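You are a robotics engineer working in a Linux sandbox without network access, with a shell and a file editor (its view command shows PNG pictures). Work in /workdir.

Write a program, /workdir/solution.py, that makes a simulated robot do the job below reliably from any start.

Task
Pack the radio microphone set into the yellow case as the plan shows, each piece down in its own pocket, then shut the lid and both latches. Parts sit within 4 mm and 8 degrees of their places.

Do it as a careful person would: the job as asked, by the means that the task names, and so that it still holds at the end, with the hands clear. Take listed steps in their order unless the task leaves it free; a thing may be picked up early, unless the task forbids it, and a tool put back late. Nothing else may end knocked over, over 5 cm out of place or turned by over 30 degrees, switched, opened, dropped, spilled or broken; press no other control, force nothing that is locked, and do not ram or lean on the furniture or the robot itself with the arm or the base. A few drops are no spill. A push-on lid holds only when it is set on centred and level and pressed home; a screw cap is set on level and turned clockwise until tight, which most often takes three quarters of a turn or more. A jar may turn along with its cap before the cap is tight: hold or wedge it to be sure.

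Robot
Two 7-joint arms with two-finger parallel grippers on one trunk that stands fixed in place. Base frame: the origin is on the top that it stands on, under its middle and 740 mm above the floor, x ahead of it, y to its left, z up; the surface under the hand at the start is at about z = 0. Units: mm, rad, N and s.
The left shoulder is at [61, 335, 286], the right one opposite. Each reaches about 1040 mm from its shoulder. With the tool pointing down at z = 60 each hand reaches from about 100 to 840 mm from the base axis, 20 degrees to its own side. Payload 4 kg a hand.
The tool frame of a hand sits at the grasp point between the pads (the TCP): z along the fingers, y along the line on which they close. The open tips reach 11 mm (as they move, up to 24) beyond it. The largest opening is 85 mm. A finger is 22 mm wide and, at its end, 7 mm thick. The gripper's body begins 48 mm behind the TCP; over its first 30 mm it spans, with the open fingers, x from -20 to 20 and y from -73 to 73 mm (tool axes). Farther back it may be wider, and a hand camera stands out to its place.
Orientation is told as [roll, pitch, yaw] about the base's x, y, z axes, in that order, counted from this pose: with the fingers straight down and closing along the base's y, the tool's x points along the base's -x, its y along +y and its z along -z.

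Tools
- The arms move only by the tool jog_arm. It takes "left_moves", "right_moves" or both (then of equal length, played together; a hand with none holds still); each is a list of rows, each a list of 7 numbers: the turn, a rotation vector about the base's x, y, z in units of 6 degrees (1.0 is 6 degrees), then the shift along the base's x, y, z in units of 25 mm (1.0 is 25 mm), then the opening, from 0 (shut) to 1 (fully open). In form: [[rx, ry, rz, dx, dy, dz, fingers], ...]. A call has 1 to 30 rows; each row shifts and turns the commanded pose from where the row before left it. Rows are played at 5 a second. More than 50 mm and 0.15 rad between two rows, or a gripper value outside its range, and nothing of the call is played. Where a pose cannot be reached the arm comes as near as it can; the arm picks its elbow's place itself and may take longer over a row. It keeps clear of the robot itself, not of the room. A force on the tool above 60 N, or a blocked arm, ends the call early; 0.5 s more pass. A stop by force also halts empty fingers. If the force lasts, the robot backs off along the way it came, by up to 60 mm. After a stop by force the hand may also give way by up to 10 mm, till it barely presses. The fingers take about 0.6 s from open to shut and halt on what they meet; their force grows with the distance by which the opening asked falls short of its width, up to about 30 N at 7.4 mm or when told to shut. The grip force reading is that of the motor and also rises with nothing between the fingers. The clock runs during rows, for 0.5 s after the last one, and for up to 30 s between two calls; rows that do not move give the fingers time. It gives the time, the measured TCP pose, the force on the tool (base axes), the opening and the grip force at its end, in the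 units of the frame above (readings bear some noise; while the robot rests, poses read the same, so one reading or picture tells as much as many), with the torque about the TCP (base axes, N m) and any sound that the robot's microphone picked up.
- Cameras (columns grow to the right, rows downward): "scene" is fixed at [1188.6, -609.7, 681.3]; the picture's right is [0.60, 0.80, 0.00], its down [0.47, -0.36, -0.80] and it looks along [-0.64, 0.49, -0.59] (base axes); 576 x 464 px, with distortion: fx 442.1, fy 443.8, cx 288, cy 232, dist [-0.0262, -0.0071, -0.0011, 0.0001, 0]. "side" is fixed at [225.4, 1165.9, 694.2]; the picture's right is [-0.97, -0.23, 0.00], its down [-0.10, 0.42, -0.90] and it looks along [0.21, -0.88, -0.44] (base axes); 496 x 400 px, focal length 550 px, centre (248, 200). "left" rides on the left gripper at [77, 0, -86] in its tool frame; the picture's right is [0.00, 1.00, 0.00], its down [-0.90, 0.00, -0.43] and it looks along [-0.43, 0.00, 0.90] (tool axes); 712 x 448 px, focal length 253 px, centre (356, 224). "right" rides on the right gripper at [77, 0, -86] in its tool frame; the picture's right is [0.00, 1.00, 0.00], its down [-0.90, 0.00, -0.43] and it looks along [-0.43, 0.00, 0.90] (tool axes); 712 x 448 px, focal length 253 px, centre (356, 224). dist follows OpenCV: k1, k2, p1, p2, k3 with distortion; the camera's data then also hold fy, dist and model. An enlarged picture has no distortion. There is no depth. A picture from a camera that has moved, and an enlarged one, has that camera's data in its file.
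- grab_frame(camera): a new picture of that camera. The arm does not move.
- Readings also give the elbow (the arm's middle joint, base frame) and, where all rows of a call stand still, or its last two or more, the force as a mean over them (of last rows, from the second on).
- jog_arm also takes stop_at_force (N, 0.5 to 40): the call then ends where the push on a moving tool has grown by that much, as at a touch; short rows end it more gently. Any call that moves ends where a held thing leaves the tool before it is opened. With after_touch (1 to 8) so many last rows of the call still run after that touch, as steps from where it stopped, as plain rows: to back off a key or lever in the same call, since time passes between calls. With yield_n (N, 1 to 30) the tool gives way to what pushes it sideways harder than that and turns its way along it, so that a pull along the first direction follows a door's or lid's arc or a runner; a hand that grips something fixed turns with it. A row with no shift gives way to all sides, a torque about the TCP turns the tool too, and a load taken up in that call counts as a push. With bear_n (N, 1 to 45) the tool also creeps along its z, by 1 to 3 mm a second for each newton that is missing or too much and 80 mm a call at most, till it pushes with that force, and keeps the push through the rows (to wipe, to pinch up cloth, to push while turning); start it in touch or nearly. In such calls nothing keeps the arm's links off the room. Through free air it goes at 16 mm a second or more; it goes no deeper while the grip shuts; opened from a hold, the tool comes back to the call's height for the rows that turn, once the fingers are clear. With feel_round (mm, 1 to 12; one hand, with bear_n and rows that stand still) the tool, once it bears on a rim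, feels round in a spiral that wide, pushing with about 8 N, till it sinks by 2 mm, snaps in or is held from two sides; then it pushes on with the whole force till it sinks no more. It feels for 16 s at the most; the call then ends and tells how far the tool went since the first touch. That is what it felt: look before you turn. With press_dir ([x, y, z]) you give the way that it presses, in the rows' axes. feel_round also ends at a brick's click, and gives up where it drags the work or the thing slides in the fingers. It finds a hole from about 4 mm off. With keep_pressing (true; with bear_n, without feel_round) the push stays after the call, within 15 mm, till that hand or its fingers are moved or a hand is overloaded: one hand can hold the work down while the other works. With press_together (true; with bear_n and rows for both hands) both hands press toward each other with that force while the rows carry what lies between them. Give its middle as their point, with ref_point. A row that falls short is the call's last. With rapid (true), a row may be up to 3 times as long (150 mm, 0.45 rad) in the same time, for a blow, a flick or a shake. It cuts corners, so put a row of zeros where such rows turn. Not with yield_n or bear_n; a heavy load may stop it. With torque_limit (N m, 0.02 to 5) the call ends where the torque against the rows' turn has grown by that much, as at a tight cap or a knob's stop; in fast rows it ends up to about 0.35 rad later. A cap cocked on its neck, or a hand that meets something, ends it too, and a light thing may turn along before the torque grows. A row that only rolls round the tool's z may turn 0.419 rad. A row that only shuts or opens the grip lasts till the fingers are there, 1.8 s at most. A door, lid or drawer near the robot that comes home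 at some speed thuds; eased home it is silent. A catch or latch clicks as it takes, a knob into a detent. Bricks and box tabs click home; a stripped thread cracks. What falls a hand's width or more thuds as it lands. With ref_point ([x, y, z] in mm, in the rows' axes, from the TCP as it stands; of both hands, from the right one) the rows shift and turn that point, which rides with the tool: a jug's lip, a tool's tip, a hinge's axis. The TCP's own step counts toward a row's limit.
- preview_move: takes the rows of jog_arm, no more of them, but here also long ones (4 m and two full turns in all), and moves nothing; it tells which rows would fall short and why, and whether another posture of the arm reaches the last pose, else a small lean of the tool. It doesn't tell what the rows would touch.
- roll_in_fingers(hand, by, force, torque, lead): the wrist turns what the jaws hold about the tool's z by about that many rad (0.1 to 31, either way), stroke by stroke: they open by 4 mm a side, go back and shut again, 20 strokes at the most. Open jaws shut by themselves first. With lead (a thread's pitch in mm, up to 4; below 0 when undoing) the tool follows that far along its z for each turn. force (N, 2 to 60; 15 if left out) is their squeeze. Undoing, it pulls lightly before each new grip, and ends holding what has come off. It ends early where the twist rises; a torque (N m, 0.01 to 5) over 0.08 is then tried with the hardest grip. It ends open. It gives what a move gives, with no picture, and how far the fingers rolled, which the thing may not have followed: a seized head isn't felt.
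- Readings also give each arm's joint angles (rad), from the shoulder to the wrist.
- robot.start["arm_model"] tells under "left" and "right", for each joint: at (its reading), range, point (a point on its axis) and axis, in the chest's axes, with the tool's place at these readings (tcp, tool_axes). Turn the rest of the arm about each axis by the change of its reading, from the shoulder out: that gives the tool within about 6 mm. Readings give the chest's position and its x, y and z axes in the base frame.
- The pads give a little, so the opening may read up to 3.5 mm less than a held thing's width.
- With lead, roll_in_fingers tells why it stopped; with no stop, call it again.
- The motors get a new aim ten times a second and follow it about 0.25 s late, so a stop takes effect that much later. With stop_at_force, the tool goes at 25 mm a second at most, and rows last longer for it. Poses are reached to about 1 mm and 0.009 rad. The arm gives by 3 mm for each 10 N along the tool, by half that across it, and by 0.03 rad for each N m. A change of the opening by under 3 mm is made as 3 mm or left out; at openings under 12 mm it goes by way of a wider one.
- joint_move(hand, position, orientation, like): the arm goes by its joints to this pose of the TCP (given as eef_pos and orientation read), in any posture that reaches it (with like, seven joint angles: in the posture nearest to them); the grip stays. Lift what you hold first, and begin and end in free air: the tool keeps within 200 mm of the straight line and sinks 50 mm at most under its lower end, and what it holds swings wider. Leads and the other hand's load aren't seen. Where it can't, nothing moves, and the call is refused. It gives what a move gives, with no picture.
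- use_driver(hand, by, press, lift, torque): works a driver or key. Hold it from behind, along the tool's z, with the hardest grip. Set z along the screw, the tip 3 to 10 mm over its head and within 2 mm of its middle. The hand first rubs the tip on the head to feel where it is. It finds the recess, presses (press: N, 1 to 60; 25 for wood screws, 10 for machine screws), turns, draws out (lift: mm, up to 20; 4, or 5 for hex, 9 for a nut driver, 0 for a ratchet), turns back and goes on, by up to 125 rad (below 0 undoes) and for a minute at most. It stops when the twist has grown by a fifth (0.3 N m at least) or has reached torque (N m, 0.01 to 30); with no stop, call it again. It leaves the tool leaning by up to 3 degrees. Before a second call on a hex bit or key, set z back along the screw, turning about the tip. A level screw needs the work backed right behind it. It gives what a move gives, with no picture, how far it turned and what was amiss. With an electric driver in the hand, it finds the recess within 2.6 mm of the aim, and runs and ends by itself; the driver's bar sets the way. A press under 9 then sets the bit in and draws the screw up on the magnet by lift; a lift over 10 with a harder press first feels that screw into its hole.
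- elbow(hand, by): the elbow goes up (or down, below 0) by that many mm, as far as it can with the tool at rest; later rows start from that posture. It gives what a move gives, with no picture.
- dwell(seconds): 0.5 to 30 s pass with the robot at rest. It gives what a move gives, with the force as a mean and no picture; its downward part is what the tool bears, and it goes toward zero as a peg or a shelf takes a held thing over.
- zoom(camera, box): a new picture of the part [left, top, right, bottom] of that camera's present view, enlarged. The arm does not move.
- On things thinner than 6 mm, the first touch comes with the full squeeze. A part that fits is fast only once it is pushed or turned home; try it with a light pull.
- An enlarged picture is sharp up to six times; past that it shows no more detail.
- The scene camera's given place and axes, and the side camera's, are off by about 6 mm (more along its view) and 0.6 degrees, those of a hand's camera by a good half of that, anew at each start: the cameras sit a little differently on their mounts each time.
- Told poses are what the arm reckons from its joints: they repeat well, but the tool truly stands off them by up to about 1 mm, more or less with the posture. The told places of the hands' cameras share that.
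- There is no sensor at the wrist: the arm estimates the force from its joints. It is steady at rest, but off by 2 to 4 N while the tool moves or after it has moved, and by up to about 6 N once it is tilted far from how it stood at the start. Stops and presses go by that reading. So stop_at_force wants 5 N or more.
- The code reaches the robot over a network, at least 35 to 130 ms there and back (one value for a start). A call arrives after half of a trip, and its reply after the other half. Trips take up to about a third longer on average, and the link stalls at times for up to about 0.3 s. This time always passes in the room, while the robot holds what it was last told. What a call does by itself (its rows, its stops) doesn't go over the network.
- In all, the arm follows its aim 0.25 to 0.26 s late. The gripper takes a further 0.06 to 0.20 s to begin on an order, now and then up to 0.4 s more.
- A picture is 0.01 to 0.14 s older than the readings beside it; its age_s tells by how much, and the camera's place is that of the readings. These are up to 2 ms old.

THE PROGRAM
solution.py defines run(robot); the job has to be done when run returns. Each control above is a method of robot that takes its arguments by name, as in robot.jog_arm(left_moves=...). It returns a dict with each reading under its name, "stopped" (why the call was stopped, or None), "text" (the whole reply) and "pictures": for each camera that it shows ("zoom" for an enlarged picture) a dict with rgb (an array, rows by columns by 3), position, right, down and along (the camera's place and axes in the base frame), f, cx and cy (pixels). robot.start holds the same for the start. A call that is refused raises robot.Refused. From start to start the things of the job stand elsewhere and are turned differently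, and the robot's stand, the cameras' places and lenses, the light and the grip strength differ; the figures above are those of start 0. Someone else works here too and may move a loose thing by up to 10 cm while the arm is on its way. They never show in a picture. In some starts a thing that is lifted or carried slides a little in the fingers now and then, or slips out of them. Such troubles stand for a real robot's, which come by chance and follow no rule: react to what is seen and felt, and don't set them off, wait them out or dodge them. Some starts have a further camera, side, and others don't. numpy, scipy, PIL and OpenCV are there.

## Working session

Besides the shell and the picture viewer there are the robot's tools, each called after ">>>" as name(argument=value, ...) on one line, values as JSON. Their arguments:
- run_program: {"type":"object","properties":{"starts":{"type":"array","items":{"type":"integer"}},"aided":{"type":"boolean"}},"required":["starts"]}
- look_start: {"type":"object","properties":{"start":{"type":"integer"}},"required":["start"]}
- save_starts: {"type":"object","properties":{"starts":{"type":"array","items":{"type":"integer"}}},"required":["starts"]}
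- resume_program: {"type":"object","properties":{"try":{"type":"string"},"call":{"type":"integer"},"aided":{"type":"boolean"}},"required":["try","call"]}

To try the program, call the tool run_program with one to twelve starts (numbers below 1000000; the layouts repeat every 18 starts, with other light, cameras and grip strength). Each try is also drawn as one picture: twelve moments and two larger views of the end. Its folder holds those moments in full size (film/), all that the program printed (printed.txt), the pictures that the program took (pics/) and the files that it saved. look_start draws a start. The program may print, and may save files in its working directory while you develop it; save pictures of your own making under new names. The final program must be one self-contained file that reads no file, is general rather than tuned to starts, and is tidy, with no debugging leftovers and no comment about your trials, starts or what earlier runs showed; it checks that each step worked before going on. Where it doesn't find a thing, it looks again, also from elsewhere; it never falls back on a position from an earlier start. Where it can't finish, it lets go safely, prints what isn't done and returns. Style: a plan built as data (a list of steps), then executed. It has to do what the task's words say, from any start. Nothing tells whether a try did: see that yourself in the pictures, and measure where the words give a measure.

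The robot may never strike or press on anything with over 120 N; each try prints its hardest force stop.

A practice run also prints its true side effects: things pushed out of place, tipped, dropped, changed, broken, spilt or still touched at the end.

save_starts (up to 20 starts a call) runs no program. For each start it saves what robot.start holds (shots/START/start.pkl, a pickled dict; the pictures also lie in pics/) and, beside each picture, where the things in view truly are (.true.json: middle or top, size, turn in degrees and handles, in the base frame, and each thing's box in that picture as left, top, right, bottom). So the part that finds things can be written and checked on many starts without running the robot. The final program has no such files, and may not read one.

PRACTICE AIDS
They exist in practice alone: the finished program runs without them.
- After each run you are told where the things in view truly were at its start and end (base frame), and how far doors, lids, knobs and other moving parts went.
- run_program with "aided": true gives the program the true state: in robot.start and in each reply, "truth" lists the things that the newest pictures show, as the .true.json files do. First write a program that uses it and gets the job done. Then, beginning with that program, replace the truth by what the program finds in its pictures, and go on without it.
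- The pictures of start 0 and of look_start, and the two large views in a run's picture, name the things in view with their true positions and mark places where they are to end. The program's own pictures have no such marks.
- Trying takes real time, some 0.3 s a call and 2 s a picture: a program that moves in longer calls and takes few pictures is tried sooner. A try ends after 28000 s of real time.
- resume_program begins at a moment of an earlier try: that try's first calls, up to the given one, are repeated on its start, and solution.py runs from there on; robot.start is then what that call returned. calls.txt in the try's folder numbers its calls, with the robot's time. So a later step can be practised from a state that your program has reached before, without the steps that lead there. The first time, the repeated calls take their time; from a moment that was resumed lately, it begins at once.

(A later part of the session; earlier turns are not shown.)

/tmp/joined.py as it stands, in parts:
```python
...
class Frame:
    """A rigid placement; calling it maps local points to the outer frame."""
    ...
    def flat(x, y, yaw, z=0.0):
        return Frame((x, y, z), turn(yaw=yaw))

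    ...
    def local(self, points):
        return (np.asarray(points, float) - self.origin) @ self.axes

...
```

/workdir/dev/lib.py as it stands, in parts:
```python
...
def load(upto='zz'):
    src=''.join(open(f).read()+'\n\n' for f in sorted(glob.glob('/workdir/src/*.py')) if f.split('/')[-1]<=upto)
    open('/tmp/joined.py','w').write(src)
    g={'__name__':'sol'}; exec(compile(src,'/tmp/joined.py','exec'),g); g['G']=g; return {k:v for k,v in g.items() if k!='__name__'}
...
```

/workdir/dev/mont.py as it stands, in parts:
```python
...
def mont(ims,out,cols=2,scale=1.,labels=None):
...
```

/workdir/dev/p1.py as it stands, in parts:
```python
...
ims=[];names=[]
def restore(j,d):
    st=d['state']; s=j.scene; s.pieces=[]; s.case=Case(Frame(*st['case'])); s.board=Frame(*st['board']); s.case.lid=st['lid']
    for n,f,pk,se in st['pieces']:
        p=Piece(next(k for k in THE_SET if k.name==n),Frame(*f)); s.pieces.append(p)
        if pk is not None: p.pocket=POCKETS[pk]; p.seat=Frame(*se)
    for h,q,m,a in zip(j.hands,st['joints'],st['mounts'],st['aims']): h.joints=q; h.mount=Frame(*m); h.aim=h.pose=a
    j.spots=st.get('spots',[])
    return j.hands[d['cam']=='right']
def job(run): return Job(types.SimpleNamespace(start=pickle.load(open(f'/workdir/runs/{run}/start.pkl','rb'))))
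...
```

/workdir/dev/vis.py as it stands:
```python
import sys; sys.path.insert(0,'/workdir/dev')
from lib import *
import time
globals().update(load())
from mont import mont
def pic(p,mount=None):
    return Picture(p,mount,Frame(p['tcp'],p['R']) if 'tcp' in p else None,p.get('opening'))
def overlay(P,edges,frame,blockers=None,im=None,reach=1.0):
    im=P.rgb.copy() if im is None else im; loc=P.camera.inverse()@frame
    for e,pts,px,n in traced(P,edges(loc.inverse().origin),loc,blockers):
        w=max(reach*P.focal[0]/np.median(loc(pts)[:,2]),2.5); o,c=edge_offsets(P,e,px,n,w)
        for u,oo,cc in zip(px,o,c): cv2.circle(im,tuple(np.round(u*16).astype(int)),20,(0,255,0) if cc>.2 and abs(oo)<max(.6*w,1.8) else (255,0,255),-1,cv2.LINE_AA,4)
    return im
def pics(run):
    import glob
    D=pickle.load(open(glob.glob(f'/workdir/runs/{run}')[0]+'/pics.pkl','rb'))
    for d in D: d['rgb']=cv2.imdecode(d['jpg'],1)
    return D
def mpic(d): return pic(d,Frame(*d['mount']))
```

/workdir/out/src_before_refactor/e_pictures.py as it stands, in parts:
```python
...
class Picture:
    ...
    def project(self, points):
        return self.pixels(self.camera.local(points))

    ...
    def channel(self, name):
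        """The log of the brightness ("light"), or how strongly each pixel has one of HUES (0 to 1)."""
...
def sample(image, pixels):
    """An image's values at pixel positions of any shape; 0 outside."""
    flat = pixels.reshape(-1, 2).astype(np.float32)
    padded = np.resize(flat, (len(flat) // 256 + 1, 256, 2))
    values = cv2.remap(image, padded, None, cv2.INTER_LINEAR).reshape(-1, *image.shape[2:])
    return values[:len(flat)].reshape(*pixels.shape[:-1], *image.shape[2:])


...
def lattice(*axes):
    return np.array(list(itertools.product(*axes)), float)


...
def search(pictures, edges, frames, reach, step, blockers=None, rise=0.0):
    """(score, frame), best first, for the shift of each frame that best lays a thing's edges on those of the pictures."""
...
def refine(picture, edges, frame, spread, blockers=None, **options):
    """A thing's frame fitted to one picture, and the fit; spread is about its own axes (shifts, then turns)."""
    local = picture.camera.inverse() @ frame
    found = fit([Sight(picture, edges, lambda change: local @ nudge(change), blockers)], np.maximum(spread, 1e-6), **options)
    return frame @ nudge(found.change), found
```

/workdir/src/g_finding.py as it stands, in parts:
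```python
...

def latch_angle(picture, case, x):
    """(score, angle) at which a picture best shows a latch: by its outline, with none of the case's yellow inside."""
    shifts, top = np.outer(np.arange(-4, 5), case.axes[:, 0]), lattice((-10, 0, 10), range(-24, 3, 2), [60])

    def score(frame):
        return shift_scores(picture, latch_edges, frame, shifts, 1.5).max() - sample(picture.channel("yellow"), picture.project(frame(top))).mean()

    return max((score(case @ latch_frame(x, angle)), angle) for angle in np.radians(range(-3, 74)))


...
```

>>> run_program(starts=[45,47,52,36,48,0], aided=true)

```text
start 45: the program ran to its end; ended at 1041 s after 686 calls; force stops 0; side effects: none; picture: runs/024_start45/film.png
truly, at the start (base frame, mm): yellow case middle [425.0, -91.0, 31.0], turned 138.0 degrees; radio receiver middle [472.0, -393.0, 32.0], turned 136.0 degrees; mains adapter middle [152.0, -43.0, 28.0], turned 53.0 degrees; lapel tin middle [241.0, 160.0, 26.0], turned -44.0 degrees; red belt pack middle [179.0, 299.0, 33.0], turned -177.0 degrees; blue belt pack middle [583.0, -382.0, 33.0], turned -74.0 degrees; spare cell middle [665.0, -320.0, 29.0], turned 59.0 degrees; spare cell middle [147.0, 58.0, 29.0], turned -55.0 degrees; windshield middle [647.0, -251.0, 30.0], turned 45.0 degrees; windshield middle [248.0, 37.0, 30.0], turned 79.0 degrees; red vocal microphone middle [784.0, -235.0, 19.0], turned -46.0 degrees; blue vocal microphone middle [317.0, 229.0, 19.0], turned 139.0 degrees; yellow case lid middle [302.0, -226.0, 183.0], turned to 100.0 degrees (shut 0.0, open 100.0); yellow case right latch middle [465.0, 101.0, 23.0], turned to 70.0 degrees (shut 0.0, open 70.0); yellow case left latch middle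 [613.0, -33.0, 23.0], turned to 70.0 degrees (shut 0.0, open 70.0); packing plan middle [430.0, -621.0, 133.0], turned 135.0 degrees
truly, at the end (base frame, mm): yellow case middle [425.0, -91.0, 31.0], turned 138.0 degrees; radio receiver middle [429.0, -197.0, 58.0], turned 138.0 degrees; mains adapter middle [339.0, -115.0, 54.0], turned 138.0 degrees; lapel tin middle [285.0, -66.0, 52.0], turned 138.0 degrees; red belt pack middle [493.0, -183.0, 59.0], turned 137.0 degrees; blue belt pack middle [435.0, -132.0, 59.0], turned 138.0 degrees; spare cell middle [379.0, -79.0, 55.0], turned 138.0 degrees; spare cell middle [330.0, -34.0, 55.0], turned 137.0 degrees; windshield middle [570.0, -108.0, 56.0], turned 179.0 degrees; windshield middle [359.0, 11.0, 56.0], turned -60.0 degrees; red vocal microphone middle [475.0, -96.0, 54.0], turned -42.0 degrees; blue vocal microphone middle [451.0, -2.0, 54.0], turned 137.0 degrees; packing plan middle [430.0, -621.0, 133.0], turned 135.0 degrees
truly, parts that move: yellow case lid turns from 0 (shut) to 100 (open) degrees: 100 at the start, -0 to 100 on the way, -0 at the end; yellow case right latch turns from 0 (shut) to 70 (open) degrees: 70 at the start, 0 to 70 on the way, 0 at the end; yellow case left latch turns from 0 (shut) to 70 (open) degrees: 70 at the start, 0 to 70 on the way, 0 at the end
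shut the right latch: the case does not look shut
shut the right latch: the case does not look shut
check the left latch: the case does not look shut
check the left latch: the case does not look shut
The set is packed, and the lid and both latches are shut.

start 47: the program ran to its end; ended at 1079 s after 686 calls; force stops 0; side effects: none; picture: runs/024_start47/film.png
truly, at the start (base frame, mm): yellow case middle [431.0, -134.0, 31.0], turned 135.0 degrees; radio receiver middle [599.0, -331.0, 32.0], turned -99.0 degrees; mains adapter middle [168.0, 62.0, 28.0], turned 127.0 degrees; lapel tin middle [125.0, 151.0, 26.0], turned -115.0 degrees; blue belt pack middle [618.0, -483.0, 33.0], turned 70.0 degrees; spare cell middle [679.0, -436.0, 29.0], turned 34.0 degrees; spare cell middle [207.0, 287.0, 29.0], turned 147.0 degrees; windshield middle [775.0, -424.0, 30.0], turned -27.0 degrees; windshield middle [520.0, 15.0, 30.0], turned 119.0 degrees; red vocal microphone middle [783.0, -233.0, 19.0], turned -47.0 degrees; blue vocal microphone middle [296.0, 173.0, 19.0], turned 140.0 degrees; yellow case lid middle [302.0, -263.0, 183.0], turned to 100.0 degrees (shut 0.0, open 100.0); yellow case right latch middle [480.0, 56.0, 23.0], turned to 70.0 degrees (shut 0.0, open 70.0); yellow case left latch middle [622.0, -85.0, 23.0], turned to 70.0 degrees (shut 0.0, open 70.0); packing plan middle [445.0, -575.0, 133.0], turned 137.0 degrees
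truly, at the end (base frame, mm): yellow case middle [431.0, -134.0, 31.0], turned 135.0 degrees; radio receiver middle [430.0, -240.0, 58.0], turned 134.0 degrees; mains adapter middle [346.0, -156.0, 54.0], turned 135.0 degrees; lapel tin middle [292.0, -103.0, 52.0], turned 128.0 degrees; blue belt pack middle [438.0, -174.0, 59.0], turned 134.0 degrees; spare cell middle [385.0, -120.0, 55.0], turned 135.0 degrees; spare cell middle [341.0, -73.0, 55.0], turned 135.0 degrees; windshield middle [574.0, -158.0, 56.0], turned -161.0 degrees; windshield middle [369.0, -28.0, 56.0], turned -19.0 degrees; red vocal microphone middle [482.0, -142.0, 54.0], turned -45.0 degrees; blue vocal microphone middle [461.0, -47.0, 54.0], turned 135.0 degrees; packing plan middle [445.0, -575.0, 133.0], turned 137.0 degrees
truly, parts that move: yellow case lid turns from 0 (shut) to 100 (open) degrees: 100 at the start, -0 to 100 on the way, -0 at the end; yellow case right latch turns from 0 (shut) to 70 (open) degrees: 70 at the start, 0 to 70 on the way, 0 at the end; yellow case left latch turns from 0 (shut) to 70 (open) degrees: 70 at the start, -0 to 70 on the way, 0 at the end
fill the outer cell pocket if that is easy: the right hand was stopped (stopped in row 5 (right hand): the held thing left the tool; the commanded pose is now the measured one)
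free the right hand: the spare cell has slipped out of the fingers
The set is packed, and the lid and both latches are shut.

start 52: the program ran to its end; ended at 1008 s after 663 calls; force stops 0; side effects: none; picture: runs/024_start52/film.png
truly, at the start (base frame, mm): yellow case middle [427.0, -138.0, 31.0], turned 137.0 degrees; radio receiver middle [565.0, -380.0, 32.0], turned 156.0 degrees; mains adapter middle [143.0, 74.0, 28.0], turned -126.0 degrees; lapel tin middle [55.0, 217.0, 26.0], turned -110.0 degrees; red belt pack middle [215.0, 168.0, 33.0], turned 72.0 degrees; blue belt pack middle [684.0, -520.0, 33.0], turned -104.0 degrees; spare cell middle [698.0, -359.0, 29.0], turned -156.0 degrees; spare cell middle [428.0, 159.0, 29.0], turned 36.0 degrees; windshield middle [551.0, 20.0, 30.0], turned 148.0 degrees; windshield middle [147.0, -112.0, 30.0], turned -106.0 degrees; red vocal microphone middle [791.0, -272.0, 19.0], turned -42.0 degrees; blue vocal microphone middle [297.0, 249.0, 19.0], turned 140.0 degrees; packing plan middle [424.0, -553.0, 133.0], turned 124.0 degrees; yellow case lid middle [302.0, -271.0, 183.0], turned to 100.0 degrees (shut 0.0, open 100.0); yellow case right latch middle [470.0, 54.0, 23.0], turned to 70.0 degrees (shut 0.0, open 70.0); yellow case left latch middle [616.0, -83.0, 23.0], turned to 70.0 degrees (shut 0.0, open 70.0)
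truly, at the end (base frame, mm): yellow case middle [427.0, -138.0, 31.0], turned 137.0 degrees; radio receiver middle [430.0, -244.0, 58.0], turned 137.0 degrees; mains adapter middle [341.0, -162.0, 54.0], turned 137.0 degrees; lapel tin middle [288.0, -112.0, 52.0], turned 138.0 degrees; red belt pack middle [492.0, -231.0, 59.0], turned 137.0 degrees; blue belt pack middle [438.0, -177.0, 59.0], turned 137.0 degrees; spare cell middle [381.0, -126.0, 55.0], turned 137.0 degrees; spare cell middle [332.0, -80.0, 55.0], turned 137.0 degrees; windshield middle [361.0, -37.0, 56.0], turned 17.0 degrees; red vocal microphone middle [477.0, -145.0, 54.0], turned -43.0 degrees; blue vocal microphone middle [455.0, -49.0, 54.0], turned 137.0 degrees; packing plan middle [424.0, -553.0, 133.0], turned 124.0 degrees
truly, parts that move: yellow case lid turns from 0 (shut) to 100 (open) degrees: 100 at the start, -0 to 100 on the way, -0 at the end; yellow case right latch turns from 0 (shut) to 70 (open) degrees: 70 at the start, -0 to 70 on the way, 0 at the end; yellow case left latch turns from 0 (shut) to 70 (open) degrees: 70 at the start, -0 to 70 on the way, 0 at the end
fill the adapter pocket if that is easy: the left hand was stopped (stopped in row 5 (left hand): the held thing left the tool; the commanded pose is now the measured one)
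free the left hand: the mains adapter has slipped out of the fingers
The set is packed, and the lid and both latches are shut.

start 36: the program ran to its end; ended at 1186 s after 742 calls; force stops 0; side effects: none; picture: runs/024_start36/film.png
truly, at the start (base frame, mm): yellow case middle [400.0, -103.0, 31.0], turned 127.0 degrees; radio receiver middle [580.0, -452.0, 32.0], turned 132.0 degrees; mains adapter middle [127.0, 70.0, 28.0], turned 66.0 degrees; lapel tin middle [161.0, -148.0, 26.0], turned 93.0 degrees; red belt pack middle [420.0, 153.0, 33.0], turned 131.0 degrees; blue belt pack middle [654.0, -235.0, 33.0], turned 28.0 degrees; spare cell middle [858.0, -301.0, 29.0], turned 42.0 degrees; spare cell middle [286.0, 151.0, 29.0], turned 6.0 degrees; windshield middle [531.0, -335.0, 30.0], turned -28.0 degrees; windshield middle [234.0, 108.0, 30.0], turned 117.0 degrees; red vocal microphone middle [748.0, -190.0, 19.0], turned -42.0 degrees; blue vocal microphone middle [309.0, 256.0, 19.0], turned 135.0 degrees; yellow case lid middle [254.0, -213.0, 183.0], turned to 100.0 degrees (shut 0.0, open 100.0); yellow case right latch middle [476.0, 78.0, 23.0], turned to 70.0 degrees (shut 0.0, open 70.0); yellow case left latch middle [595.0, -82.0, 23.0], turned to 70.0 degrees (shut 0.0, open 70.0); packing plan middle [452.0, -555.0, 133.0], turned 135.0 degrees
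truly, at the end (base frame, mm): yellow case middle [400.0, -103.0, 31.0], turned 127.0 degrees; radio receiver middle [385.0, -208.0, 58.0], turned 127.0 degrees; mains adapter middle [312.0, -113.0, 54.0], turned 127.0 degrees; lapel tin middle [268.0, -53.0, 52.0], turned 127.0 degrees; red belt pack middle [451.0, -207.0, 59.0], turned 127.0 degrees; blue belt pack middle [402.0, -143.0, 59.0], turned 127.0 degrees; spare cell middle [359.0, -84.0, 55.0], turned 127.0 degrees; spare cell middle [319.0, -30.0, 55.0], turned 127.0 degrees; windshield middle [538.0, -148.0, 56.0], turned 98.0 degrees; windshield middle [354.0, 8.0, 56.0], turned 71.0 degrees; red vocal microphone middle [448.0, -118.0, 54.0], turned -53.0 degrees; blue vocal microphone middle [443.0, -21.0, 54.0], turned 127.0 degrees; packing plan middle [452.0, -555.0, 133.0], turned 135.0 degrees
truly, parts that move: yellow case lid turns from 0 (shut) to 100 (open) degrees: 100 at the start, -0 to 100 on the way, -0 at the end; yellow case right latch turns from 0 (shut) to 70 (open) degrees: 70 at the start, 0 to 70 on the way, 0 at the end; yellow case left latch turns from 0 (shut) to 70 (open) degrees: 70 at the start, 0 to 70 on the way, 0 at the end
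fill the tin pocket: the left hand has no clear way
The set is packed, and the lid and both latches are shut.

start 48: the program ran to its end; ended at 1019 s after 671 calls; force stops 0; side effects: none; picture: runs/024_start48/film.png
truly, at the start (base frame, mm): yellow case middle [444.0, -121.0, 31.0], turned 134.0 degrees; radio receiver middle [582.0, -346.0, 32.0], turned 36.0 degrees; mains adapter middle [159.0, -90.0, 28.0], turned 75.0 degrees; lapel tin middle [209.0, 186.0, 26.0], turned 121.0 degrees; red belt pack middle [200.0, 10.0, 33.0], turned -88.0 degrees; blue belt pack middle [661.0, -402.0, 33.0], turned -59.0 degrees; spare cell middle [779.0, -394.0, 29.0], turned -69.0 degrees; spare cell middle [448.0, 118.0, 29.0], turned 107.0 degrees; windshield middle [642.0, -217.0, 30.0], turned 26.0 degrees; windshield middle [246.0, 77.0, 30.0], turned 12.0 degrees; red vocal microphone middle [794.0, -238.0, 19.0], turned -52.0 degrees; blue vocal microphone middle [324.0, 232.0, 19.0], turned 129.0 degrees; yellow case lid middle [313.0, -248.0, 183.0], turned to 100.0 degrees (shut 0.0, open 100.0); yellow case right latch middle [495.0, 69.0, 23.0], turned to 70.0 degrees (shut 0.0, open 70.0); yellow case left latch middle [634.0, -74.0, 23.0], turned to 70.0 degrees (shut 0.0, open 70.0); packing plan middle [513.0, -610.0, 133.0], turned 125.0 degrees
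truly, at the end (base frame, mm): yellow case middle [444.0, -121.0, 31.0], turned 134.0 degrees; radio receiver middle [442.0, -227.0, 58.0], turned 134.0 degrees; mains adapter middle [357.0, -141.0, 54.0], turned 135.0 degrees; lapel tin middle [305.0, -87.0, 52.0], turned 135.0 degrees; red belt pack middle [505.0, -216.0, 59.0], turned 134.0 degrees; blue belt pack middle [450.0, -160.0, 59.0], turned 134.0 degrees; spare cell middle [398.0, -106.0, 55.0], turned 134.0 degrees; spare cell middle [352.0, -60.0, 55.0], turned 135.0 degrees; windshield middle [586.0, -146.0, 56.0], turned -109.0 degrees; windshield middle [384.0, -14.0, 56.0], turned 152.0 degrees; red vocal microphone middle [494.0, -129.0, 54.0], turned -45.0 degrees; blue vocal microphone middle [475.0, -34.0, 54.0], turned 134.0 degrees; packing plan middle [513.0, -610.0, 133.0], turned 125.0 degrees
truly, parts that move: yellow case lid turns from 0 (shut) to 100 (open) degrees: 100 at the start, -0 to 100 on the way, -0 at the end; yellow case right latch turns from 0 (shut) to 70 (open) degrees: 70 at the start, 0 to 70 on the way, 0 at the end; yellow case left latch turns from 0 (shut) to 70 (open) degrees: 70 at the start, 0 to 70 on the way, 0 at the end
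fill the right windshield pocket if that is easy: the fingers missed the windshield
The set is packed, and the lid and both latches are shut.

start 0: the program ran to its end; ended at 1286 s after 758 calls; force stops 0; side effects: none; picture: runs/024_start0/film.png
truly, at the start (base frame, mm): yellow case middle [400.0, -103.0, 31.0], turned 127.0 degrees; radio receiver middle [580.0, -452.0, 32.0], turned 132.0 degrees; mains adapter middle [127.0, 70.0, 28.0], turned 66.0 degrees; lapel tin middle [161.0, -148.0, 26.0], turned 93.0 degrees; red belt pack middle [420.0, 153.0, 33.0], turned 131.0 degrees; blue belt pack middle [654.0, -235.0, 33.0], turned 28.0 degrees; spare cell middle [858.0, -301.0, 29.0], turned 42.0 degrees; spare cell middle [286.0, 151.0, 29.0], turned 6.0 degrees; windshield middle [531.0, -335.0, 30.0], turned -28.0 degrees; windshield middle [234.0, 108.0, 30.0], turned 117.0 degrees; red vocal microphone middle [748.0, -190.0, 19.0], turned -42.0 degrees; blue vocal microphone middle [309.0, 256.0, 19.0], turned 135.0 degrees; yellow case lid middle [254.0, -213.0, 183.0], turned to 100.0 degrees (shut 0.0, open 100.0); yellow case right latch middle [476.0, 78.0, 23.0], turned to 70.0 degrees (shut 0.0, open 70.0); yellow case left latch middle [595.0, -82.0, 23.0], turned to 70.0 degrees (shut 0.0, open 70.0); packing plan middle [452.0, -555.0, 133.0], turned 135.0 degrees
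truly, at the end (base frame, mm): yellow case middle [400.0, -103.0, 31.0], turned 127.0 degrees; radio receiver middle [384.0, -209.0, 58.0], turned 127.0 degrees; mains adapter middle [311.0, -112.0, 54.0], turned 127.0 degrees; lapel tin middle [267.0, -52.0, 52.0], turned 127.0 degrees; red belt pack middle [449.0, -205.0, 59.0], turned 127.0 degrees; blue belt pack middle [404.0, -144.0, 59.0], turned 127.0 degrees; spare cell middle [357.0, -83.0, 55.0], turned 127.0 degrees; spare cell middle [318.0, -30.0, 55.0], turned 127.0 degrees; windshield middle [538.0, -147.0, 56.0], turned -86.0 degrees; windshield middle [355.0, 10.0, 56.0], turned -119.0 degrees; red vocal microphone middle [448.0, -118.0, 54.0], turned -54.0 degrees; blue vocal microphone middle [443.0, -21.0, 54.0], turned 127.0 degrees; packing plan middle [452.0, -555.0, 133.0], turned 135.0 degrees
truly, parts that move: yellow case lid turns from 0 (shut) to 100 (open) degrees: 100 at the start, -0 to 100 on the way, -0 at the end; yellow case right latch turns from 0 (shut) to 70 (open) degrees: 70 at the start, 0 to 70 on the way, 0 at the end; yellow case left latch turns from 0 (shut) to 70 (open) degrees: 70 at the start, 0 to 70 on the way, 0 at the end
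fill the left windshield pocket if that is easy: the right hand was stopped (stopped in row 6 (right hand): the held thing left the tool; the commanded pose is now the measured one)
free the right hand: the windshield has slipped out of the fingers
The set is packed, and the lid and both latches are shut.
```

```bash
cd /workdir && sed -n '/swing_lid/,$p' runs/024_start45/log.txt | grep -v "feel\|fingers" | cut -c1-150 | head -70; echo; grep -B8 -A6 "SETBACK" runs/024_start36/log.txt | cut -c1-170; echo; grep -B6 -A8 "SETBACK" runs/024_start48/log.txt | cut -c1-170; grep -h "push_home\|latch_angle" runs/024*/log.txt | cut -d']' -f2- | tr '\n' ';' | sed 's/latch_angle//g' | cut -c1-2500
```

```text
[487 724s] swing_lid  
[490 728s] visit right [374. -87. 345.] [ 27. 176.] share 0.88 
[491 728s] see_shut_case 1.00 case [427.3 -89.9] 137.74 err [2.3 1.1] -0.3 
[498 746s] visit left [ 418. -131.  339.] [  20. -166.] share 0.99 
[499 746s] see_shut_case 1.00 case [426.8 -91. ] 137.72 err [ 1.8 -0. ] -0.3 
[502 750s] visit left [535. -79. 222.] [   0. -129.] share 1.00 
[503 750s] latch_angle #78 -100.0 0.78 67 
[517 769s] raise_latch  
[520 772s] visit left [629. -12. 201.] [  14. -134.] share 1.00 
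[521 772s] latch_angle #79 -100.0 0.66 7 
[537 804s] bear   BEAR [ 451.7 -166.3  130.8] F [-7.6 -1.2 30.3]  
[548 815s]   HEARD click
[548 815s] push_home latch True F [14.5 15.5  1.5] rise 2.0 y -170.1 
[551 818s]   STOP jog_arm stopped in row 3 (right hand): the held thing left the tool; the commanded pose is now the measured one
[559 830s] press_latch  
[562 833s] visit right [526. -34. 252.] [ -8. 209.] share 1.00 
[563 833s] latch_angle #80 -100.0 0.74 1 
[563 833s] shut_latch  
[566 841s] visit right [439. -27. 356.] [ 16. 346.] share 0.89 
[567 841s] see_shut_case SETBACK the case does not look shut
[572 855s] recover  
[575 862s] visit left [ 309. -124.  353.] [  26. -194.] share 0.90 
[576 862s] see_shut_case SETBACK the case does not look shut
[579 868s] recover  
[583 878s] visit left [391. -65. 322.] [  11. -298.] share 0.94 
[584 878s] see_shut_case 1.00 case [426.2 -91.7] 137.75 err [ 1.2 -0.7] -0.3 
[588 888s] visit left [488.  26. 237.] [   6. -113.] share 1.00 
[589 888s] latch_angle #84 100.0 0.59 71 
[603 906s] raise_latch  
[606 913s] visit left [471. 100. 200.] [ 17. -35.] share 1.00 
[607 913s] latch_angle #85 100.0 0.78 5 
[623 946s] bear   BEAR [347.9 -73.6 132.4] F [-7.2 -3.8 36.1]  
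[631 954s]   HEARD click
[631 954s] push_home latch True F [12.  14.7  3.3] rise 1.8 y -171.3 
[634 957s]   STOP jog_arm stopped in row 2 (right hand): the held thing left the tool; the commanded pose is now the measured one
[642 968s] press_latch  
[645 971s] visit right [466.  42. 209.] [  5. 236.] share 1.00 
[646 971s] latch_angle #86 100.0 0.72 2 
[646 971s] shut_latch  
[649 974s] visit right [476. -75. 331.] [ 11. 269.] share 0.90 
[650 974s] see_shut_case SETBACK the case does not look shut
[655 985s] recover  
[659 993s] visit right [410. -63. 378.] [ 13. 271.] share 0.87 
[660 993s] see_shut_case SETBACK the case does not look shut
[664 1002s] recover  
[667 1007s] visit right [ 368. -109.  357.] [ 22. 191.] share 0.98 
[668 1007s] see_shut_case 1.00 case [427.8 -90. ] 137.74 err [2.8 1. ] -0.3 
[671 1011s] visit right [530.   3. 225.] [  6. 223.] share 1.00 
[672 1011s] latch_angle #90 -100.0 0.70 -2 
[672 1011s] shut_latch  
[676 1021s] visit right [384.   8. 374.] [ 3. 46.] share 0.83 
[677 1021s] see_shut_case 1.00 case [427.1 -90.1] 137.84 err [2.1 0.9] -0.2 
[681 1030s] visit right [413.  77. 233.] [-15. 189.] share 1.00 
[682 1030s] latch_angle #92 100.0 0.70 -2 
[682 1030s] shut_latch  
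[686 1041s] END cpu 52 pics 93

[489 785s] swing_lid  
[493 797s] visit left [166.  79. 228.] [  27. -142.] share 0.68 
[495 797s] match   #73 lapel tin 0.65 [218. 164.  26.] err [-0.1  0.6  0. ] -0.6 tilt 0 
[495 797s] read_label   [ 0.95 -0.21] 
[496 797s] choose lapel tin left [220. 162. 128.] [  -0.   12. -399.] w42 twist 0.0 tcost 0 legs 4 cpu 1.8
[500 814s] track   #74 lapel tin 0.7 0.58 shown 1.00 err [-0.8  0.6  0. ] -0.2 tilt 0 
[504 819s] feel   short 0.7 [0.4 0.6 0.2] F [-1.5 -1.4  0.5] 
[506 822s] fingers   0 -> 42.1 30.0 
[508 824s] insert SETBACK the left hand has no clear way
[509 824s] see_held   #75 lapel tin 0.67 shown 0.81 moved [ 0.1 -0.3  0.4] [-0.2  0.6  0. ] err [-0.4  0.7  0.2] 0.0 tilt 0 sq 30.1 
[514 827s] see_held   #76 lapel tin 0.61 shown 0.83 moved [0.4 0.1 0.8] [-0.2  0.6  0. ] err [-1.3  0.9 -0.8] -0.5 tilt 0 sq 29.7 
[517 834s] feel   short 2.6 [-0.1  0.3  2.6] F [-0.5 -0.4  3.5] 
[521 839s] set_down stage at [218. 164.  26.] up [0. 0. 1.] 
[529 860s] recover  
[532 866s] visit left [175. 152. 240.] [  3. -98.] share 0.62 

[159 249s] see_case   #33 True 0.74/292 case [ 444.8 -120.1] 134.47 err [0.8 0.9] 0.5 
[159 249s] sits   #33 True blue microphone 0.83 shown 0.99 [-0.1  1.2 -0.4] seat-err [ 1.1  2.2 -0.5] 0.5 tilt 15 
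[160 249s] choose windshield left [248.  78. 123.] [   0.    0. -297.] w42 twist 0.0 tcost 0 legs 1 cpu 3.2
[163 257s] track   #34 windshield 0.6 0.89 shown 1.00 err [ 1.5  0.3 -0. ] -10.4 tilt 0 
[167 263s] feel   short 0.6 [ 0.1  0.6 -0.2] F [ 0.   0.1 -1. ] 
[169 265s] fingers   31 -> 40.4 0.6 
[173 270s] take SETBACK the fingers missed the windshield
[180 282s] recover  
[183 288s] visit left [298.  71. 252.] [  8. -88.] share 0.61 
[187 295s] visit left [230. 175. 203.] [ -15. -198.] share 1.00 
[191 302s] visit left [191. 151. 197.] [  -6. -308.] share 1.00 
[195 307s] visit left [231.  97. 226.] [ -16. -238.] share 1.00 
[196 307s] match_fallen   FALLEN #[36, 37, 38] windshield near [247.  76.  24.] 0.89 shown 1.00 [248.  77.  30.] up [-0.  0.  1.] err [1.1 0.5 0.5] -17.9 tilt 0 cpu 7.9
[196 307s] inspect   FALLEN -> windshield turns 0 pocket None lean 0 err [ 1.1  0.5 -0. ] -17.9 tilt 0 cpu 8.2
[197 307s] choose windshield left [248.  77. 123.] [   0.    0. -305.] w42 twist 0.0 tcost 0 legs 1 cpu 3.0
  #89 -100.0 0.72 68 ;  #90 -100.0 0.69 2 ; push_home latch True F [23.6  7.8  0.1] rise 1.8 y -169.6 ;  #91 -100.0 0.66 -3 ;  #93 100.0 0.60 72 ;  #94 100.0 0.68 5 ; push_home latch True F [15.9  9.4  3.6] rise 2.4 y -172.8 ;  #95 100.0 0.68 0 ;  #97 -100.0 0.66 -3 ;  #99 100.0 0.77 1 ;  #86 -100.0 0.57 70 ;  #87 -100.0 0.75 3 ; push_home latch True F [18.9  6.5 -0.3] rise 2.3 y -170.6 ;  #88 -100.0 0.69 0 ;  #90 100.0 0.62 69 ;  #91 100.0 0.62 5 ; push_home latch True F [8.8 5.7 2.1] rise 2.3 y -172.5 ;  #92 100.0 0.68 -2 ;  #94 -100.0 0.76 1 ;  #96 100.0 0.78 1 ;  #78 -100.0 0.78 67 ;  #79 -100.0 0.66 7 ; push_home latch True F [14.5 15.5  1.5] rise 2.0 y -170.1 ;  #80 -100.0 0.74 1 ;  #84 100.0 0.59 71 ;  #85 100.0 0.78 5 ; push_home latch True F [12.  14.7  3.3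] rise 1.8 y -171.3 ;  #86 100.0 0.72 2 ;  #90 -100.0 0.70 -2 ;  #92 100.0 0.70 -2 ;  #81 -100.0 0.66 69 ;  #82 -100.0 0.75 3 ; push_home latch True F [18.8 17.1 -2.2] rise 2.1 y -171.0 ;  #83 -100.0 0.68 -2 ;  #85 100.0 0.66 70 ;  #86 100.0 0.63 7 ; push_home latch True F [6.6 6.4 1.2] rise 1.6 y -171.6 ;  #87 100.0 0.70 1 ;  #89 -100.0 0.73 1 ;  #91 100.0 0.67 -2 ;  #78 -100.0 0.77 68 ;  #79 -100.0 0.73 5 ; push_home latch True F [ 7.1 10.4  1.8] rise 2.4 y -171.1 ;  #80 -100.0 0.72 0 ;  #82 100.0 0.78 68 ;  #83 100.0 0.72 3 ; push_home latch True F [10.7 10.5  1.8] rise 2.9 y -170.0 ;  #84 100.0 0.71 -3 ;  #86 -100.0 0.70 1 ;  #88 100.0 0.69 -1 ;  #77 -100.0 0.70 69 ;  #78 -100.0 0.73 3 ; push_home latch True F [16.9 14.8  1. ] rise 1.3 y -171.0 ;  #79 -100.0 0.76 1 ;  #81 100.0 0.67 70 ;  #82 100.0 0.73 4 ; push_home latch True F [11.6 15.7  3.3] rise 2.4 y -170.2 ;  #83 100.0 0.74 0 ;  #85 -100.0 0.75 2 ;  #87 100.0 0.74 0 ;
```

```bash
cd /workdir/dev && sed -n '/^def shut_case_edges/,/^def case_marks/p' ../src/f_outlines.py | head -40; sed -n '/^def refine/,/^def /p' ../src/e_pictures.py; cat > a11.py <<'E'
from p1 import *
run='024_start45'; D=pics(run); j=job(run); ims=[];names=[]
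for i,d in enumerate(D):
    if d['tag']!='see_shut_case': continue
    restore(j,d); P=mpic(d); case=j.scene.case
    frames = [case.frame @ Frame.flat(0, 0, yaw) for yaw in np.radians(np.arange(-6, 7, 2))]
    S=search([P], shut_case_edges, frames, 24, 4); f0=S[0][1]
    f,found=refine(P,shut_case_edges,f0,(4,4,0,0,0,.03)); g,found2=refine(P,shut_case_edges,case.frame,(4,4,0,0,0,.03))
    print(i,[round(s,2) for s,_ in S],case.frame.local(f0.origin).round(1),round(np.degrees(f0.yaw-case.frame.yaw),1),round(found.support,2),found.count,case.frame.local(f.origin).round(1),round(np.degrees(f.yaw-case.frame.yaw),1),'direct',round(found2.support,2))
    if found.support<.75: ims.append(overlay(P,shut_case_edges,f)); names.append(str(i))
mont(ims,'/workdir/out/m.png',2,1,names)
E
python a11.py
```

```text
def shut_case_edges(eye):
    """The outline of the shut case, but for where its latches, ledge, tab and hinges stand out."""
    outline = silhouette(bevelled(np.array([165, 125, 55.0]), 3.0) + 55 * UP, eye, "yellow", 1, 6.0)
    fittings = Solids([block("", Frame(), (-130, -134, 0), (130, -126, 82)), block("", Frame(), (-42, -158, 80), (42, -120, 98)),
                       block("", Frame(), (-135, 126, 45), (135, 136, 78))])
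    x, y, z = outline.points.T
    return [only(outline, ~fittings.hide(eye, eye + 3 * (outline.points - eye)) & ((y > -115) | (np.abs(x) > 135) | (z > 100)))]


def latch_edges(eye):
    """The outer end of a latch's finger tab and the inner end of its hook, in its own frame."""
    tab = silhouette(bevelled(np.array([15, 8, 2.2]), 0.8) + (0, -20.5, 57), eye, "light", 0, 2.0)
    hook = silhouette(bevelled(np.array([18, 8, 2.2]), 0.8) + (0, -3.5, 59.5), eye, "light", 0, 2.0)
    return [only(tab, tab.points[:, 1] < -15), only(hook, hook.points[:, 1] > -9)]


def case_marks():
def refine(picture, edges, frame, spread, blockers=None, **options):
    """A thing's frame fitted to one picture, and the fit; spread is about its own axes (shifts, then turns)."""
    local = picture.camera.inverse() @ frame
    found = fit([Sight(picture, edges, lambda change: local @ nudge(change), blockers)], np.maximum(spread, 1e-6), **options)
    return frame @ nudge(found.change), found
76 [np.float64(0.36), np.float64(0.28), np.float64(0.22), np.float64(0.2), np.float64(0.17), np.float64(0.14), np.float64(0.13)] [ 2.7 -3.   0. ] 0.0 1.0 126 [-0.1  0.5 -0. ] -0.0 direct 1.0
77 [np.float64(0.65), np.float64(0.43), np.float64(0.37), np.float64(0.29), np.float64(0.24), np.float64(0.21), np.float64(0.18)] [0. 0. 0.] 0.0 1.0 165 [-0.4  1.1 -0. ] -0.0 direct 1.0
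81 [np.float64(0.24), np.float64(0.13), np.float64(0.13), np.float64(0.1), np.float64(0.08), np.float64(0.08), np.float64(0.07)] [ 2.7 -3.   0. ] 0.0 0.6 138 [ 1.3 -0.6  0. ] -0.1 direct 0.6
82 [np.float64(0.24), np.float64(0.14), np.float64(0.12), np.float64(0.11), np.float64(0.11), np.float64(0.09), np.float64(0.08)] [ 2.7 -3.   0. ] 0.0 0.6 129 [-0.3 -0.1  0. ] 0.0 direct 0.6
83 [np.float64(0.34), np.float64(0.26), np.float64(0.25), np.float64(0.19), np.float64(0.16), np.float64(0.14), np.float64(0.12)] [ 2.7 -3.   0. ] 0.0 1.0 132 [-0.1  0.8  0. ] 0.0 direct 1.0
87 [np.float64(0.16), np.float64(0.08), np.float64(0.07), np.float64(0.07), np.float64(0.06), np.float64(0.06), np.float64(0.06)] [ 2.7 -3.   0. ] 0.0 0.38 144 [ 0.5 -1.5  0. ] -0.1 direct 0.38
88 [np.float64(0.3), np.float64(0.16), np.float64(0.15), np.float64(0.12), np.float64(0.11), np.float64(0.08), np.float64(0.08)] [ 2.7 -3.   0. ] 0.0 0.73 141 [ 0.8 -2.3  0. ] -0.1 direct 0.74
89 [np.float64(0.55), np.float64(0.37), np.float64(0.33), np.float64(0.26), np.float64(0.24), np.float64(0.2), np.float64(0.19)] [-0.3 -5.7 -0. ] 0.0 1.0 133 [-0.  -2.3 -0. ] -0.0 direct 1.0
91 [np.float64(0.49), np.float64(0.3), np.float64(0.27), np.float64(0.23), np.float64(0.19), np.float64(0.16), np.float64(0.15)] [ 2.7 -3.   0. ] 0.0 1.0 137 [0.4 0.5 0. ] 0.1 direct 1.0
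```

View /workdir/out/m.png

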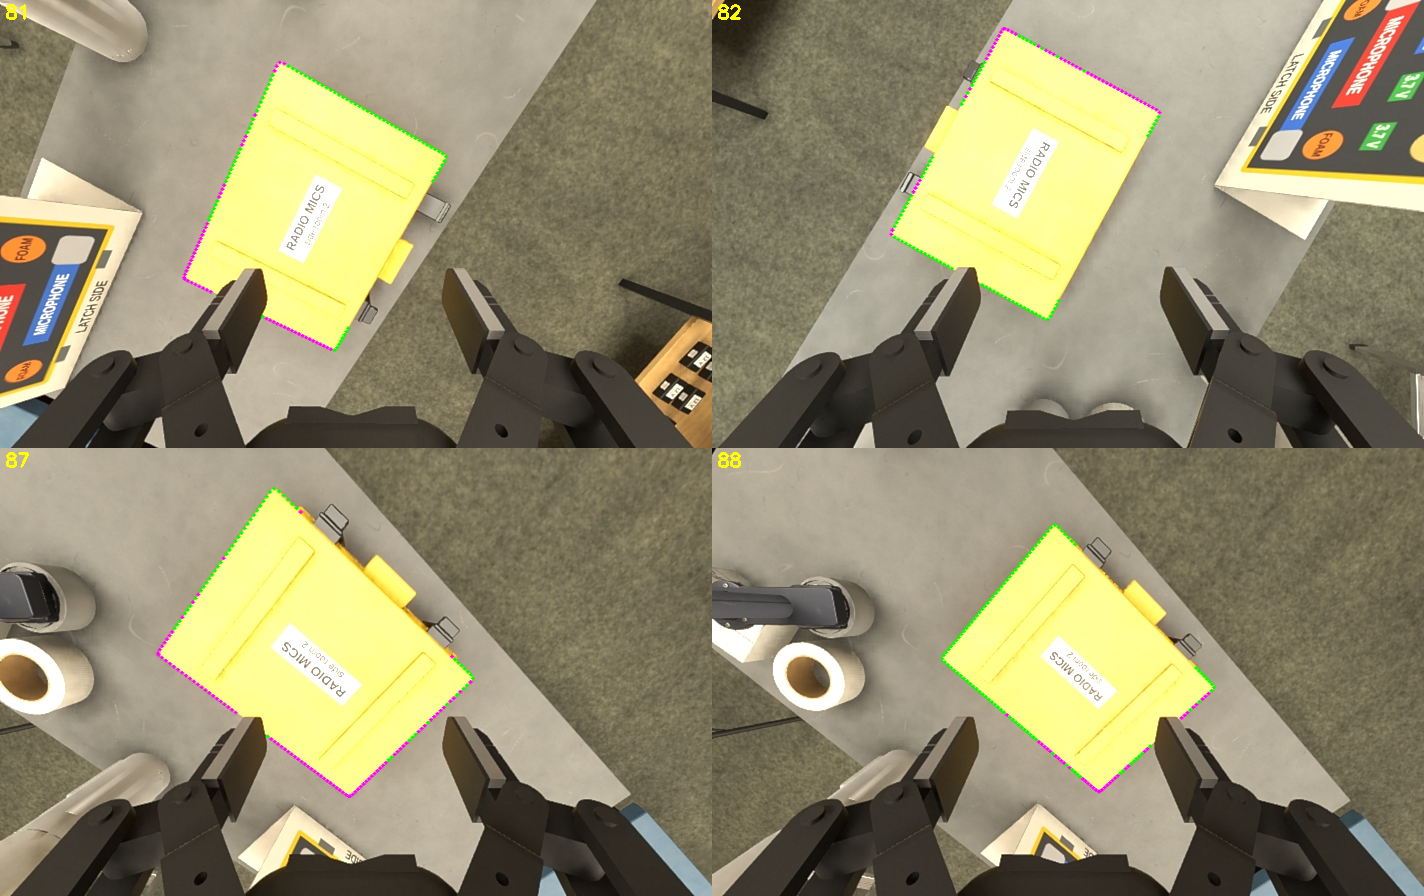

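```bash
cd /workdir/dev && sed -n 1,75p ../src/e_pictures.py; sed -n '/^def response/,/^def refine/p' ../src/e_pictures.py; cat > a12.py <<'E'
from p1 import *
import glob
S=[]
for run in sorted(glob.glob('/workdir/runs/02[24]_*')):
    run=run.split('/')[-1]
    D=pickle.load(open(f'/workdir/runs/{run}/pics.pkl','rb'))
    for i,d in enumerate(D):
        if d['tag']=='see_shut_case': d['rgb']=cv2.imdecode(d['jpg'],1); S.append((run,i,d))
    del D
pickle.dump(S,open('/workdir/out/shut.pkl','wb'))
last=None
for run,i,d in S:
    P=mpic(d); f=Frame(*d['state']['case']); px=P.project(f(lattice((-140,140),(-100,0,100),[110])))
    v=np.median(sample(P.rgb.astype(np.float32),px),0); y=np.median(sample(P.channel('yellow'),px))
    if y<.6 or run!=last: print(run,i,v,round(float(y),2))
    last=run
E
python a12.py
```

```text
# ---------------------------------------------------------------- pictures and edge fitting

HUES = {"red": (1, 13), "orange": (27, 9), "gold": (42, 12), "yellow": (51, 9), "green": (130, 32), "blue": (219, 20)}
STRONG_EDGE = {"light": 0.22, "tint": 0.3}      # the step across an edge that counts in full


class Picture:
    """A picture with its camera; a hand's picture also knows where the fingers hide the view."""

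    def __init__(self, shot, mount=None, tool=None, opening=None):
        self.rgb = shot["rgb"]
        self.told = Frame(shot["position"], np.c_[shot["right"], shot["down"], shot["along"]])
        self.mount, self.tool, self.opening = mount or Frame(), tool, opening
        self.focal = np.float32([shot["f"], shot.get("fy") or shot["f"]])
        self.centre = np.float32([shot["cx"] - 0.5, shot["cy"] - 0.5])
        self.distortion = shot.get("dist")
        self.size = np.array(self.rgb.shape[1::-1])
        self.cache = {}

    @property
    def camera(self):
        return self.told @ self.mount

    def pixels(self, seen):
        """Pixel positions of points in the camera's frame."""
        flat = np.clip(seen[..., :2] / np.maximum(seen[..., 2:], 1e-3), -20, 20)
        if self.distortion is not None:
            square = np.minimum((flat ** 2).sum(-1, keepdims=True), 2)
            flat = flat * (1 + self.distortion[0] * square + self.distortion[1] * square ** 2)
        return flat * self.focal + self.centre

    def project(self, points):
        return self.pixels(self.camera.local(points))

    def on_level(self, pixels, height):
        """Where the rays through pixels meet a level plane."""
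        camera = self.camera
        rays = np.c_[(np.atleast_2d(pixels) - self.centre) / self.focal, np.ones(len(np.atleast_2d(pixels)))] @ camera.axes.T
        return camera.origin + rays * (height - camera.origin[2]) / np.minimum(rays[:, 2:], -1e-3)

    def scale(self, point):
        """Pixels for each millimetre at a point."""
        return self.focal[0] / max(self.camera.local(point)[2], 20)

    def open_view(self):
        """1 where the picture shows the room, 0 at its border and where the hand is in the way."""
        if "open" not in self.cache:
            mask = np.zeros(self.rgb.shape[:2], np.uint8)
            mask[2:-2, 2:-2] = 1
            if self.tool is not None:
                spheres = hand_spheres(self.opening)
                seen = self.camera.local(self.tool(spheres[:, :3]))
                ring = np.array([(np.cos(a), np.sin(a), 0) for a in np.arange(10) * np.pi / 5])
                for centre, radius in zip(seen, spheres[:, 3] + 2.2):
                    if centre[2] > radius + 5:
                        edge = centre + radius * ring @ rod("", (0, 0, 0), centre, 1).frame.axes.T
                        cv2.fillConvexPoly(mask, np.round(self.pixels(edge)).astype(np.int32), 0)
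            self.cache["open"] = mask.astype(np.float32)
        return self.cache["open"]

    def colours(self):
        """The picture from 0 to 1, with the cast of the light taken out."""
        if "colours" not in self.cache:
            rgb = cv2.GaussianBlur(self.rgb.astype(np.float32) / 255, (0, 0), 0.7)
            some = rgb[::4, ::4].reshape(-1, 3)
            some = some[(some.max(1) > 0.18) & (some.max(1) < 0.97)]
            cast = np.ones(3, np.float32)
            for greyness in (0.6, 0.78):
                grey = some[(some / cast).min(1) > greyness * (some / cast).max(1)]
                if len(grey) > 300:
                    cast = np.median(grey / grey.mean(1, keepdims=True), axis=0)
            self.cache["colours"] = rgb / cast
        return self.cache["colours"]

    def channel(self, name):
def response(picture, edge, pixels, normals, blur):
    """How well the picture shows an edge at these pixels."""
    fall = -(sample(picture.slopes(edge.channel, blur), pixels) * normals).sum(-1)
    return fall * edge.sense if edge.sense else np.abs(fall)


def lattice(*axes):
    return np.array(list(itertools.product(*axes)), float)


def shift_scores(picture, edges, frame, shifts, step, blockers=None):
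    """How well a thing's edges lie on the picture's after each of some shifts that are a step apart."""
    camera = picture.camera
    blur = np.clip(0.5 * step * picture.scale(frame.origin), 1, 8).round()
    total, count = np.zeros(len(shifts)), 0
    local = camera.inverse() @ frame
    for edge, points, _, normals in traced(picture, edges(frame.local(camera.origin)), local, blockers):
        pixels = picture.pixels(np.float32(local(points)) + np.float32(shifts @ camera.axes)[:, None])
        total += np.tanh(np.maximum(response(picture, edge, pixels, np.float32(normals), blur), 0)).sum(1)
        count += len(points)
    return total / (count + 8)


def search(pictures, edges, frames, reach, step, blockers=None, rise=0.0):
    """(score, frame), best first, for the shift of each frame that best lays a thing's edges on those of the pictures."""
    level = np.arange(-reach, reach + 1e-6, step)
    shifts, found = lattice(level, level, np.arange(-rise, rise + 1e-6, step)), []
    for frame in frames:
        scores = np.mean([shift_scores(picture, edges, frame, shifts, step, blockers) for picture in pictures], axis=0)
        found.append((scores.max(), frame.shifted(shifts[np.argmax(scores)])))
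    return sorted(found, key=lambda pair: -pair[0])


def locate(pictures, marks, around, reach, swing=np.pi, step=8.0):
    """(score, frame) of the level placement around a frame at which the pictures best show (hues, points, weight) marks."""
    margin = int(max(np.linalg.norm(points[:, :2], axis=1).max() for _, points, _ in marks) / step) + 1
    count = int(reach / step)
    axis = step * np.arange(-count - margin, count + margin + 1)
    x, y = np.meshgrid(axis + around.origin[0], axis + around.origin[1], indexing="ij")
    yaws = around.yaw + np.arange(-swing, swing, 0.05)
    side = 2 * count + 1
    scores = np.zeros((len(yaws), side, side), np.float32)
    for hues, points, weight in marks:
        layers = [np.dstack([cv2.GaussianBlur(sum(map(p.channel, hues)), (0, 0), 1), np.ones_like(p.open_view())]) * p.open_view()[..., None]
                  for p in pictures]
        for height in np.unique(points[:, 2]):
            level = np.dstack([x, y, np.full_like(x, height)])
            total = sum(sample(layer, picture.project(level)) for picture, layer in zip(pictures, layers))
            plan = total[..., 0] / np.maximum(total[..., 1], 1) * weight / len(points)
            for score, yaw in zip(scores, yaws):
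                for i, j, _ in np.round(points[points[:, 2] == height] @ turn(yaw=yaw).T / step).astype(int) + margin:
                    score += plan[i:i + side, j:j + side]
    k, i, j = np.unravel_index(np.argmax(scores), scores.shape)
    return scores[k, i, j], Frame.flat(x[i + margin, 0], y[0, j + margin], yaws[k])


def edge_offsets(picture, edge, pixels, normals, reach):
    """How far along its normal each point finds its edge, and how clearly."""
    steps = np.arange(-reach - 1.5, reach + 1.51, 0.5)
    line = pixels[:, None] + steps[:, None] * normals[:, None]
    sideways = 1.5 * normals[:, None, ::-1] * (1, -1)
    strength = sum(response(picture, edge, line + side * sideways, normals[:, None], 0.7) for side in (-1, 0, 1)) / 3
    peaks = (strength >= np.roll(strength, 1, 1)) & (strength > np.roll(strength, -1, 1)) & (np.abs(steps) <= reach)
    merit = np.where(peaks, np.sqrt(np.maximum(strength, 0)) * np.exp(-0.5 * (steps / reach) ** 2), 0)
    best, rows = np.argmax(merit, axis=1), np.arange(len(pixels))
    clear = np.where(merit[rows, best] > 0, np.clip(strength[rows, best], 0, 1), 0)
    colours = sum(sample(picture.colours(), line + side * sideways) for side in (-1, 0, 1))
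    strength = np.linalg.norm(np.gradient(colours, axis=1), axis=2)
    best = np.clip(np.argmax(strength * (np.abs(steps - steps[best, None]) <= 2), axis=1), 1, len(steps) - 2)
    before, peak, after = (strength[rows, best + i] for i in (-1, 0, 1))
    between_steps = np.clip(0.5 * (after - before) / np.maximum(2 * peak - before - after, 1e-6), -1, 1)
    return steps[best] + 0.5 * between_steps, clear


def fit(sights, spread, reaches=(3.0, 2.0, 1.2, 1.0)):
    """The change, with the given prior spread, that lays edges on their pictures; reaches are in mm."""
    spread = np.array(spread, float)
    change, support, count = np.zeros(len(spread)), 0.0, 0
    for reach in reaches:
        slopes, offsets, weights, tolerances = [], [], [], []
        for picture, edges, place, blockers in sights:
            frame = place(change)
            nudged = [place(change + 1e-3 * step) for step in np.diag(spread)]
            for edge, points, pixels, normals in traced(picture, edges(frame.inverse().origin), frame, blockers):
                scale = picture.focal[0] / np.median(frame(points)[:, 2])
                width = max(reach * scale, 2.5)
                offset, clear = edge_offsets(picture, edge, pixels, normals, width)
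                slopes.append(np.array([((picture.pixels(other(points)) - pixels) * normals).sum(1) * 1e3 for other in nudged]).T)
                offsets.append(offset)
                weights.append(np.where(clear > 0.2, clear, 0))
                tolerances.append(np.full(len(points), max(0.3 * width, 0.9)))
        if not slopes:
            return Fit(change, 0.0, 0)
        slopes, offsets, weights, tolerances = map(np.concatenate, (slopes, offsets, weights, tolerances))
        trust = min(1.0, 40 * len(sights) / len(offsets))
        step = np.zeros(len(spread))
        for _ in range(6):
            left = (offsets - slopes @ step) / tolerances
            weighted = slopes * (trust * weights / tolerances ** 2 / (1 + left ** 2) ** 1.5)[:, None]
            step = np.linalg.solve(weighted.T @ slopes + np.eye(len(spread)), weighted.T @ offsets - change / spread)
        change = change + step * spread
        count = len(offsets)
        support = np.mean((weights > 0) & (np.abs(offsets - slopes @ step) < 2 * tolerances))
    return Fit(change, support, count)


def nudge(change):
    """A small motion from three shifts and a rotation vector."""
    return Frame(change[:3], spin(change[3:]))


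def refine(picture, edges, frame, spread, blockers=None, **options):
022_start36 113 [254.76562 231.83594  88.14844] 0.86
022_start38 69 [254.69238 254.35889 142.7461 ] 0.0
022_start39 118 [205.2461  191.625    77.55469] 0.96
022_start40 76 [253.45703  234.13428   96.194336] 0.65
022_start42 74 [254.24756 247.32031  96.08203] 0.75
022_start45 70 [254.89258 254.875   120.7749 ] 0.0
022_start45 71 [254.96924 254.8872  120.77344] 0.0
022_start48 155 [250.73438 231.86328 100.46484] 0.63
022_start49 76 [252.46045 235.94043 102.98828] 0.88
022_start50 86 [211.59912 192.70605  67.79785] 1.0
022_start53 75 [241.86621  221.54688   88.052734] 0.95
024_start0 87 [254.76318 240.3125  108.9043 ] 0.44
024_start36 84 [254.86816 238.71436 101.52344] 0.15
024_start45 76 [254.95898 248.125   134.6543 ] 0.0
024_start45 77 [254.92334 254.75977 139.09766] 0.04
024_start45 81 [254.6836  254.60449 141.48438] 0.0
024_start45 82 [255.      254.81201 158.07812] 0.0
024_start45 83 [254.83789 254.79688 157.52246] 0.01
024_start45 87 [255.      254.95459 147.01465] 0.0
024_start45 88 [254.95312 255.      144.98438] 0.0
024_start45 89 [254.12598 241.94092 132.55078] 0.09
024_start45 91 [255.      252.25732 136.53027] 0.0
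024_start47 79 [246.90918 227.78564  97.42432] 0.86
024_start48 76 [238.69434 218.56543  88.97168] 0.84
024_start52 75 [236.59619 215.35938  92.71875] 0.41
024_start52 86 [254.70215 241.49512 105.69824] 0.41
```

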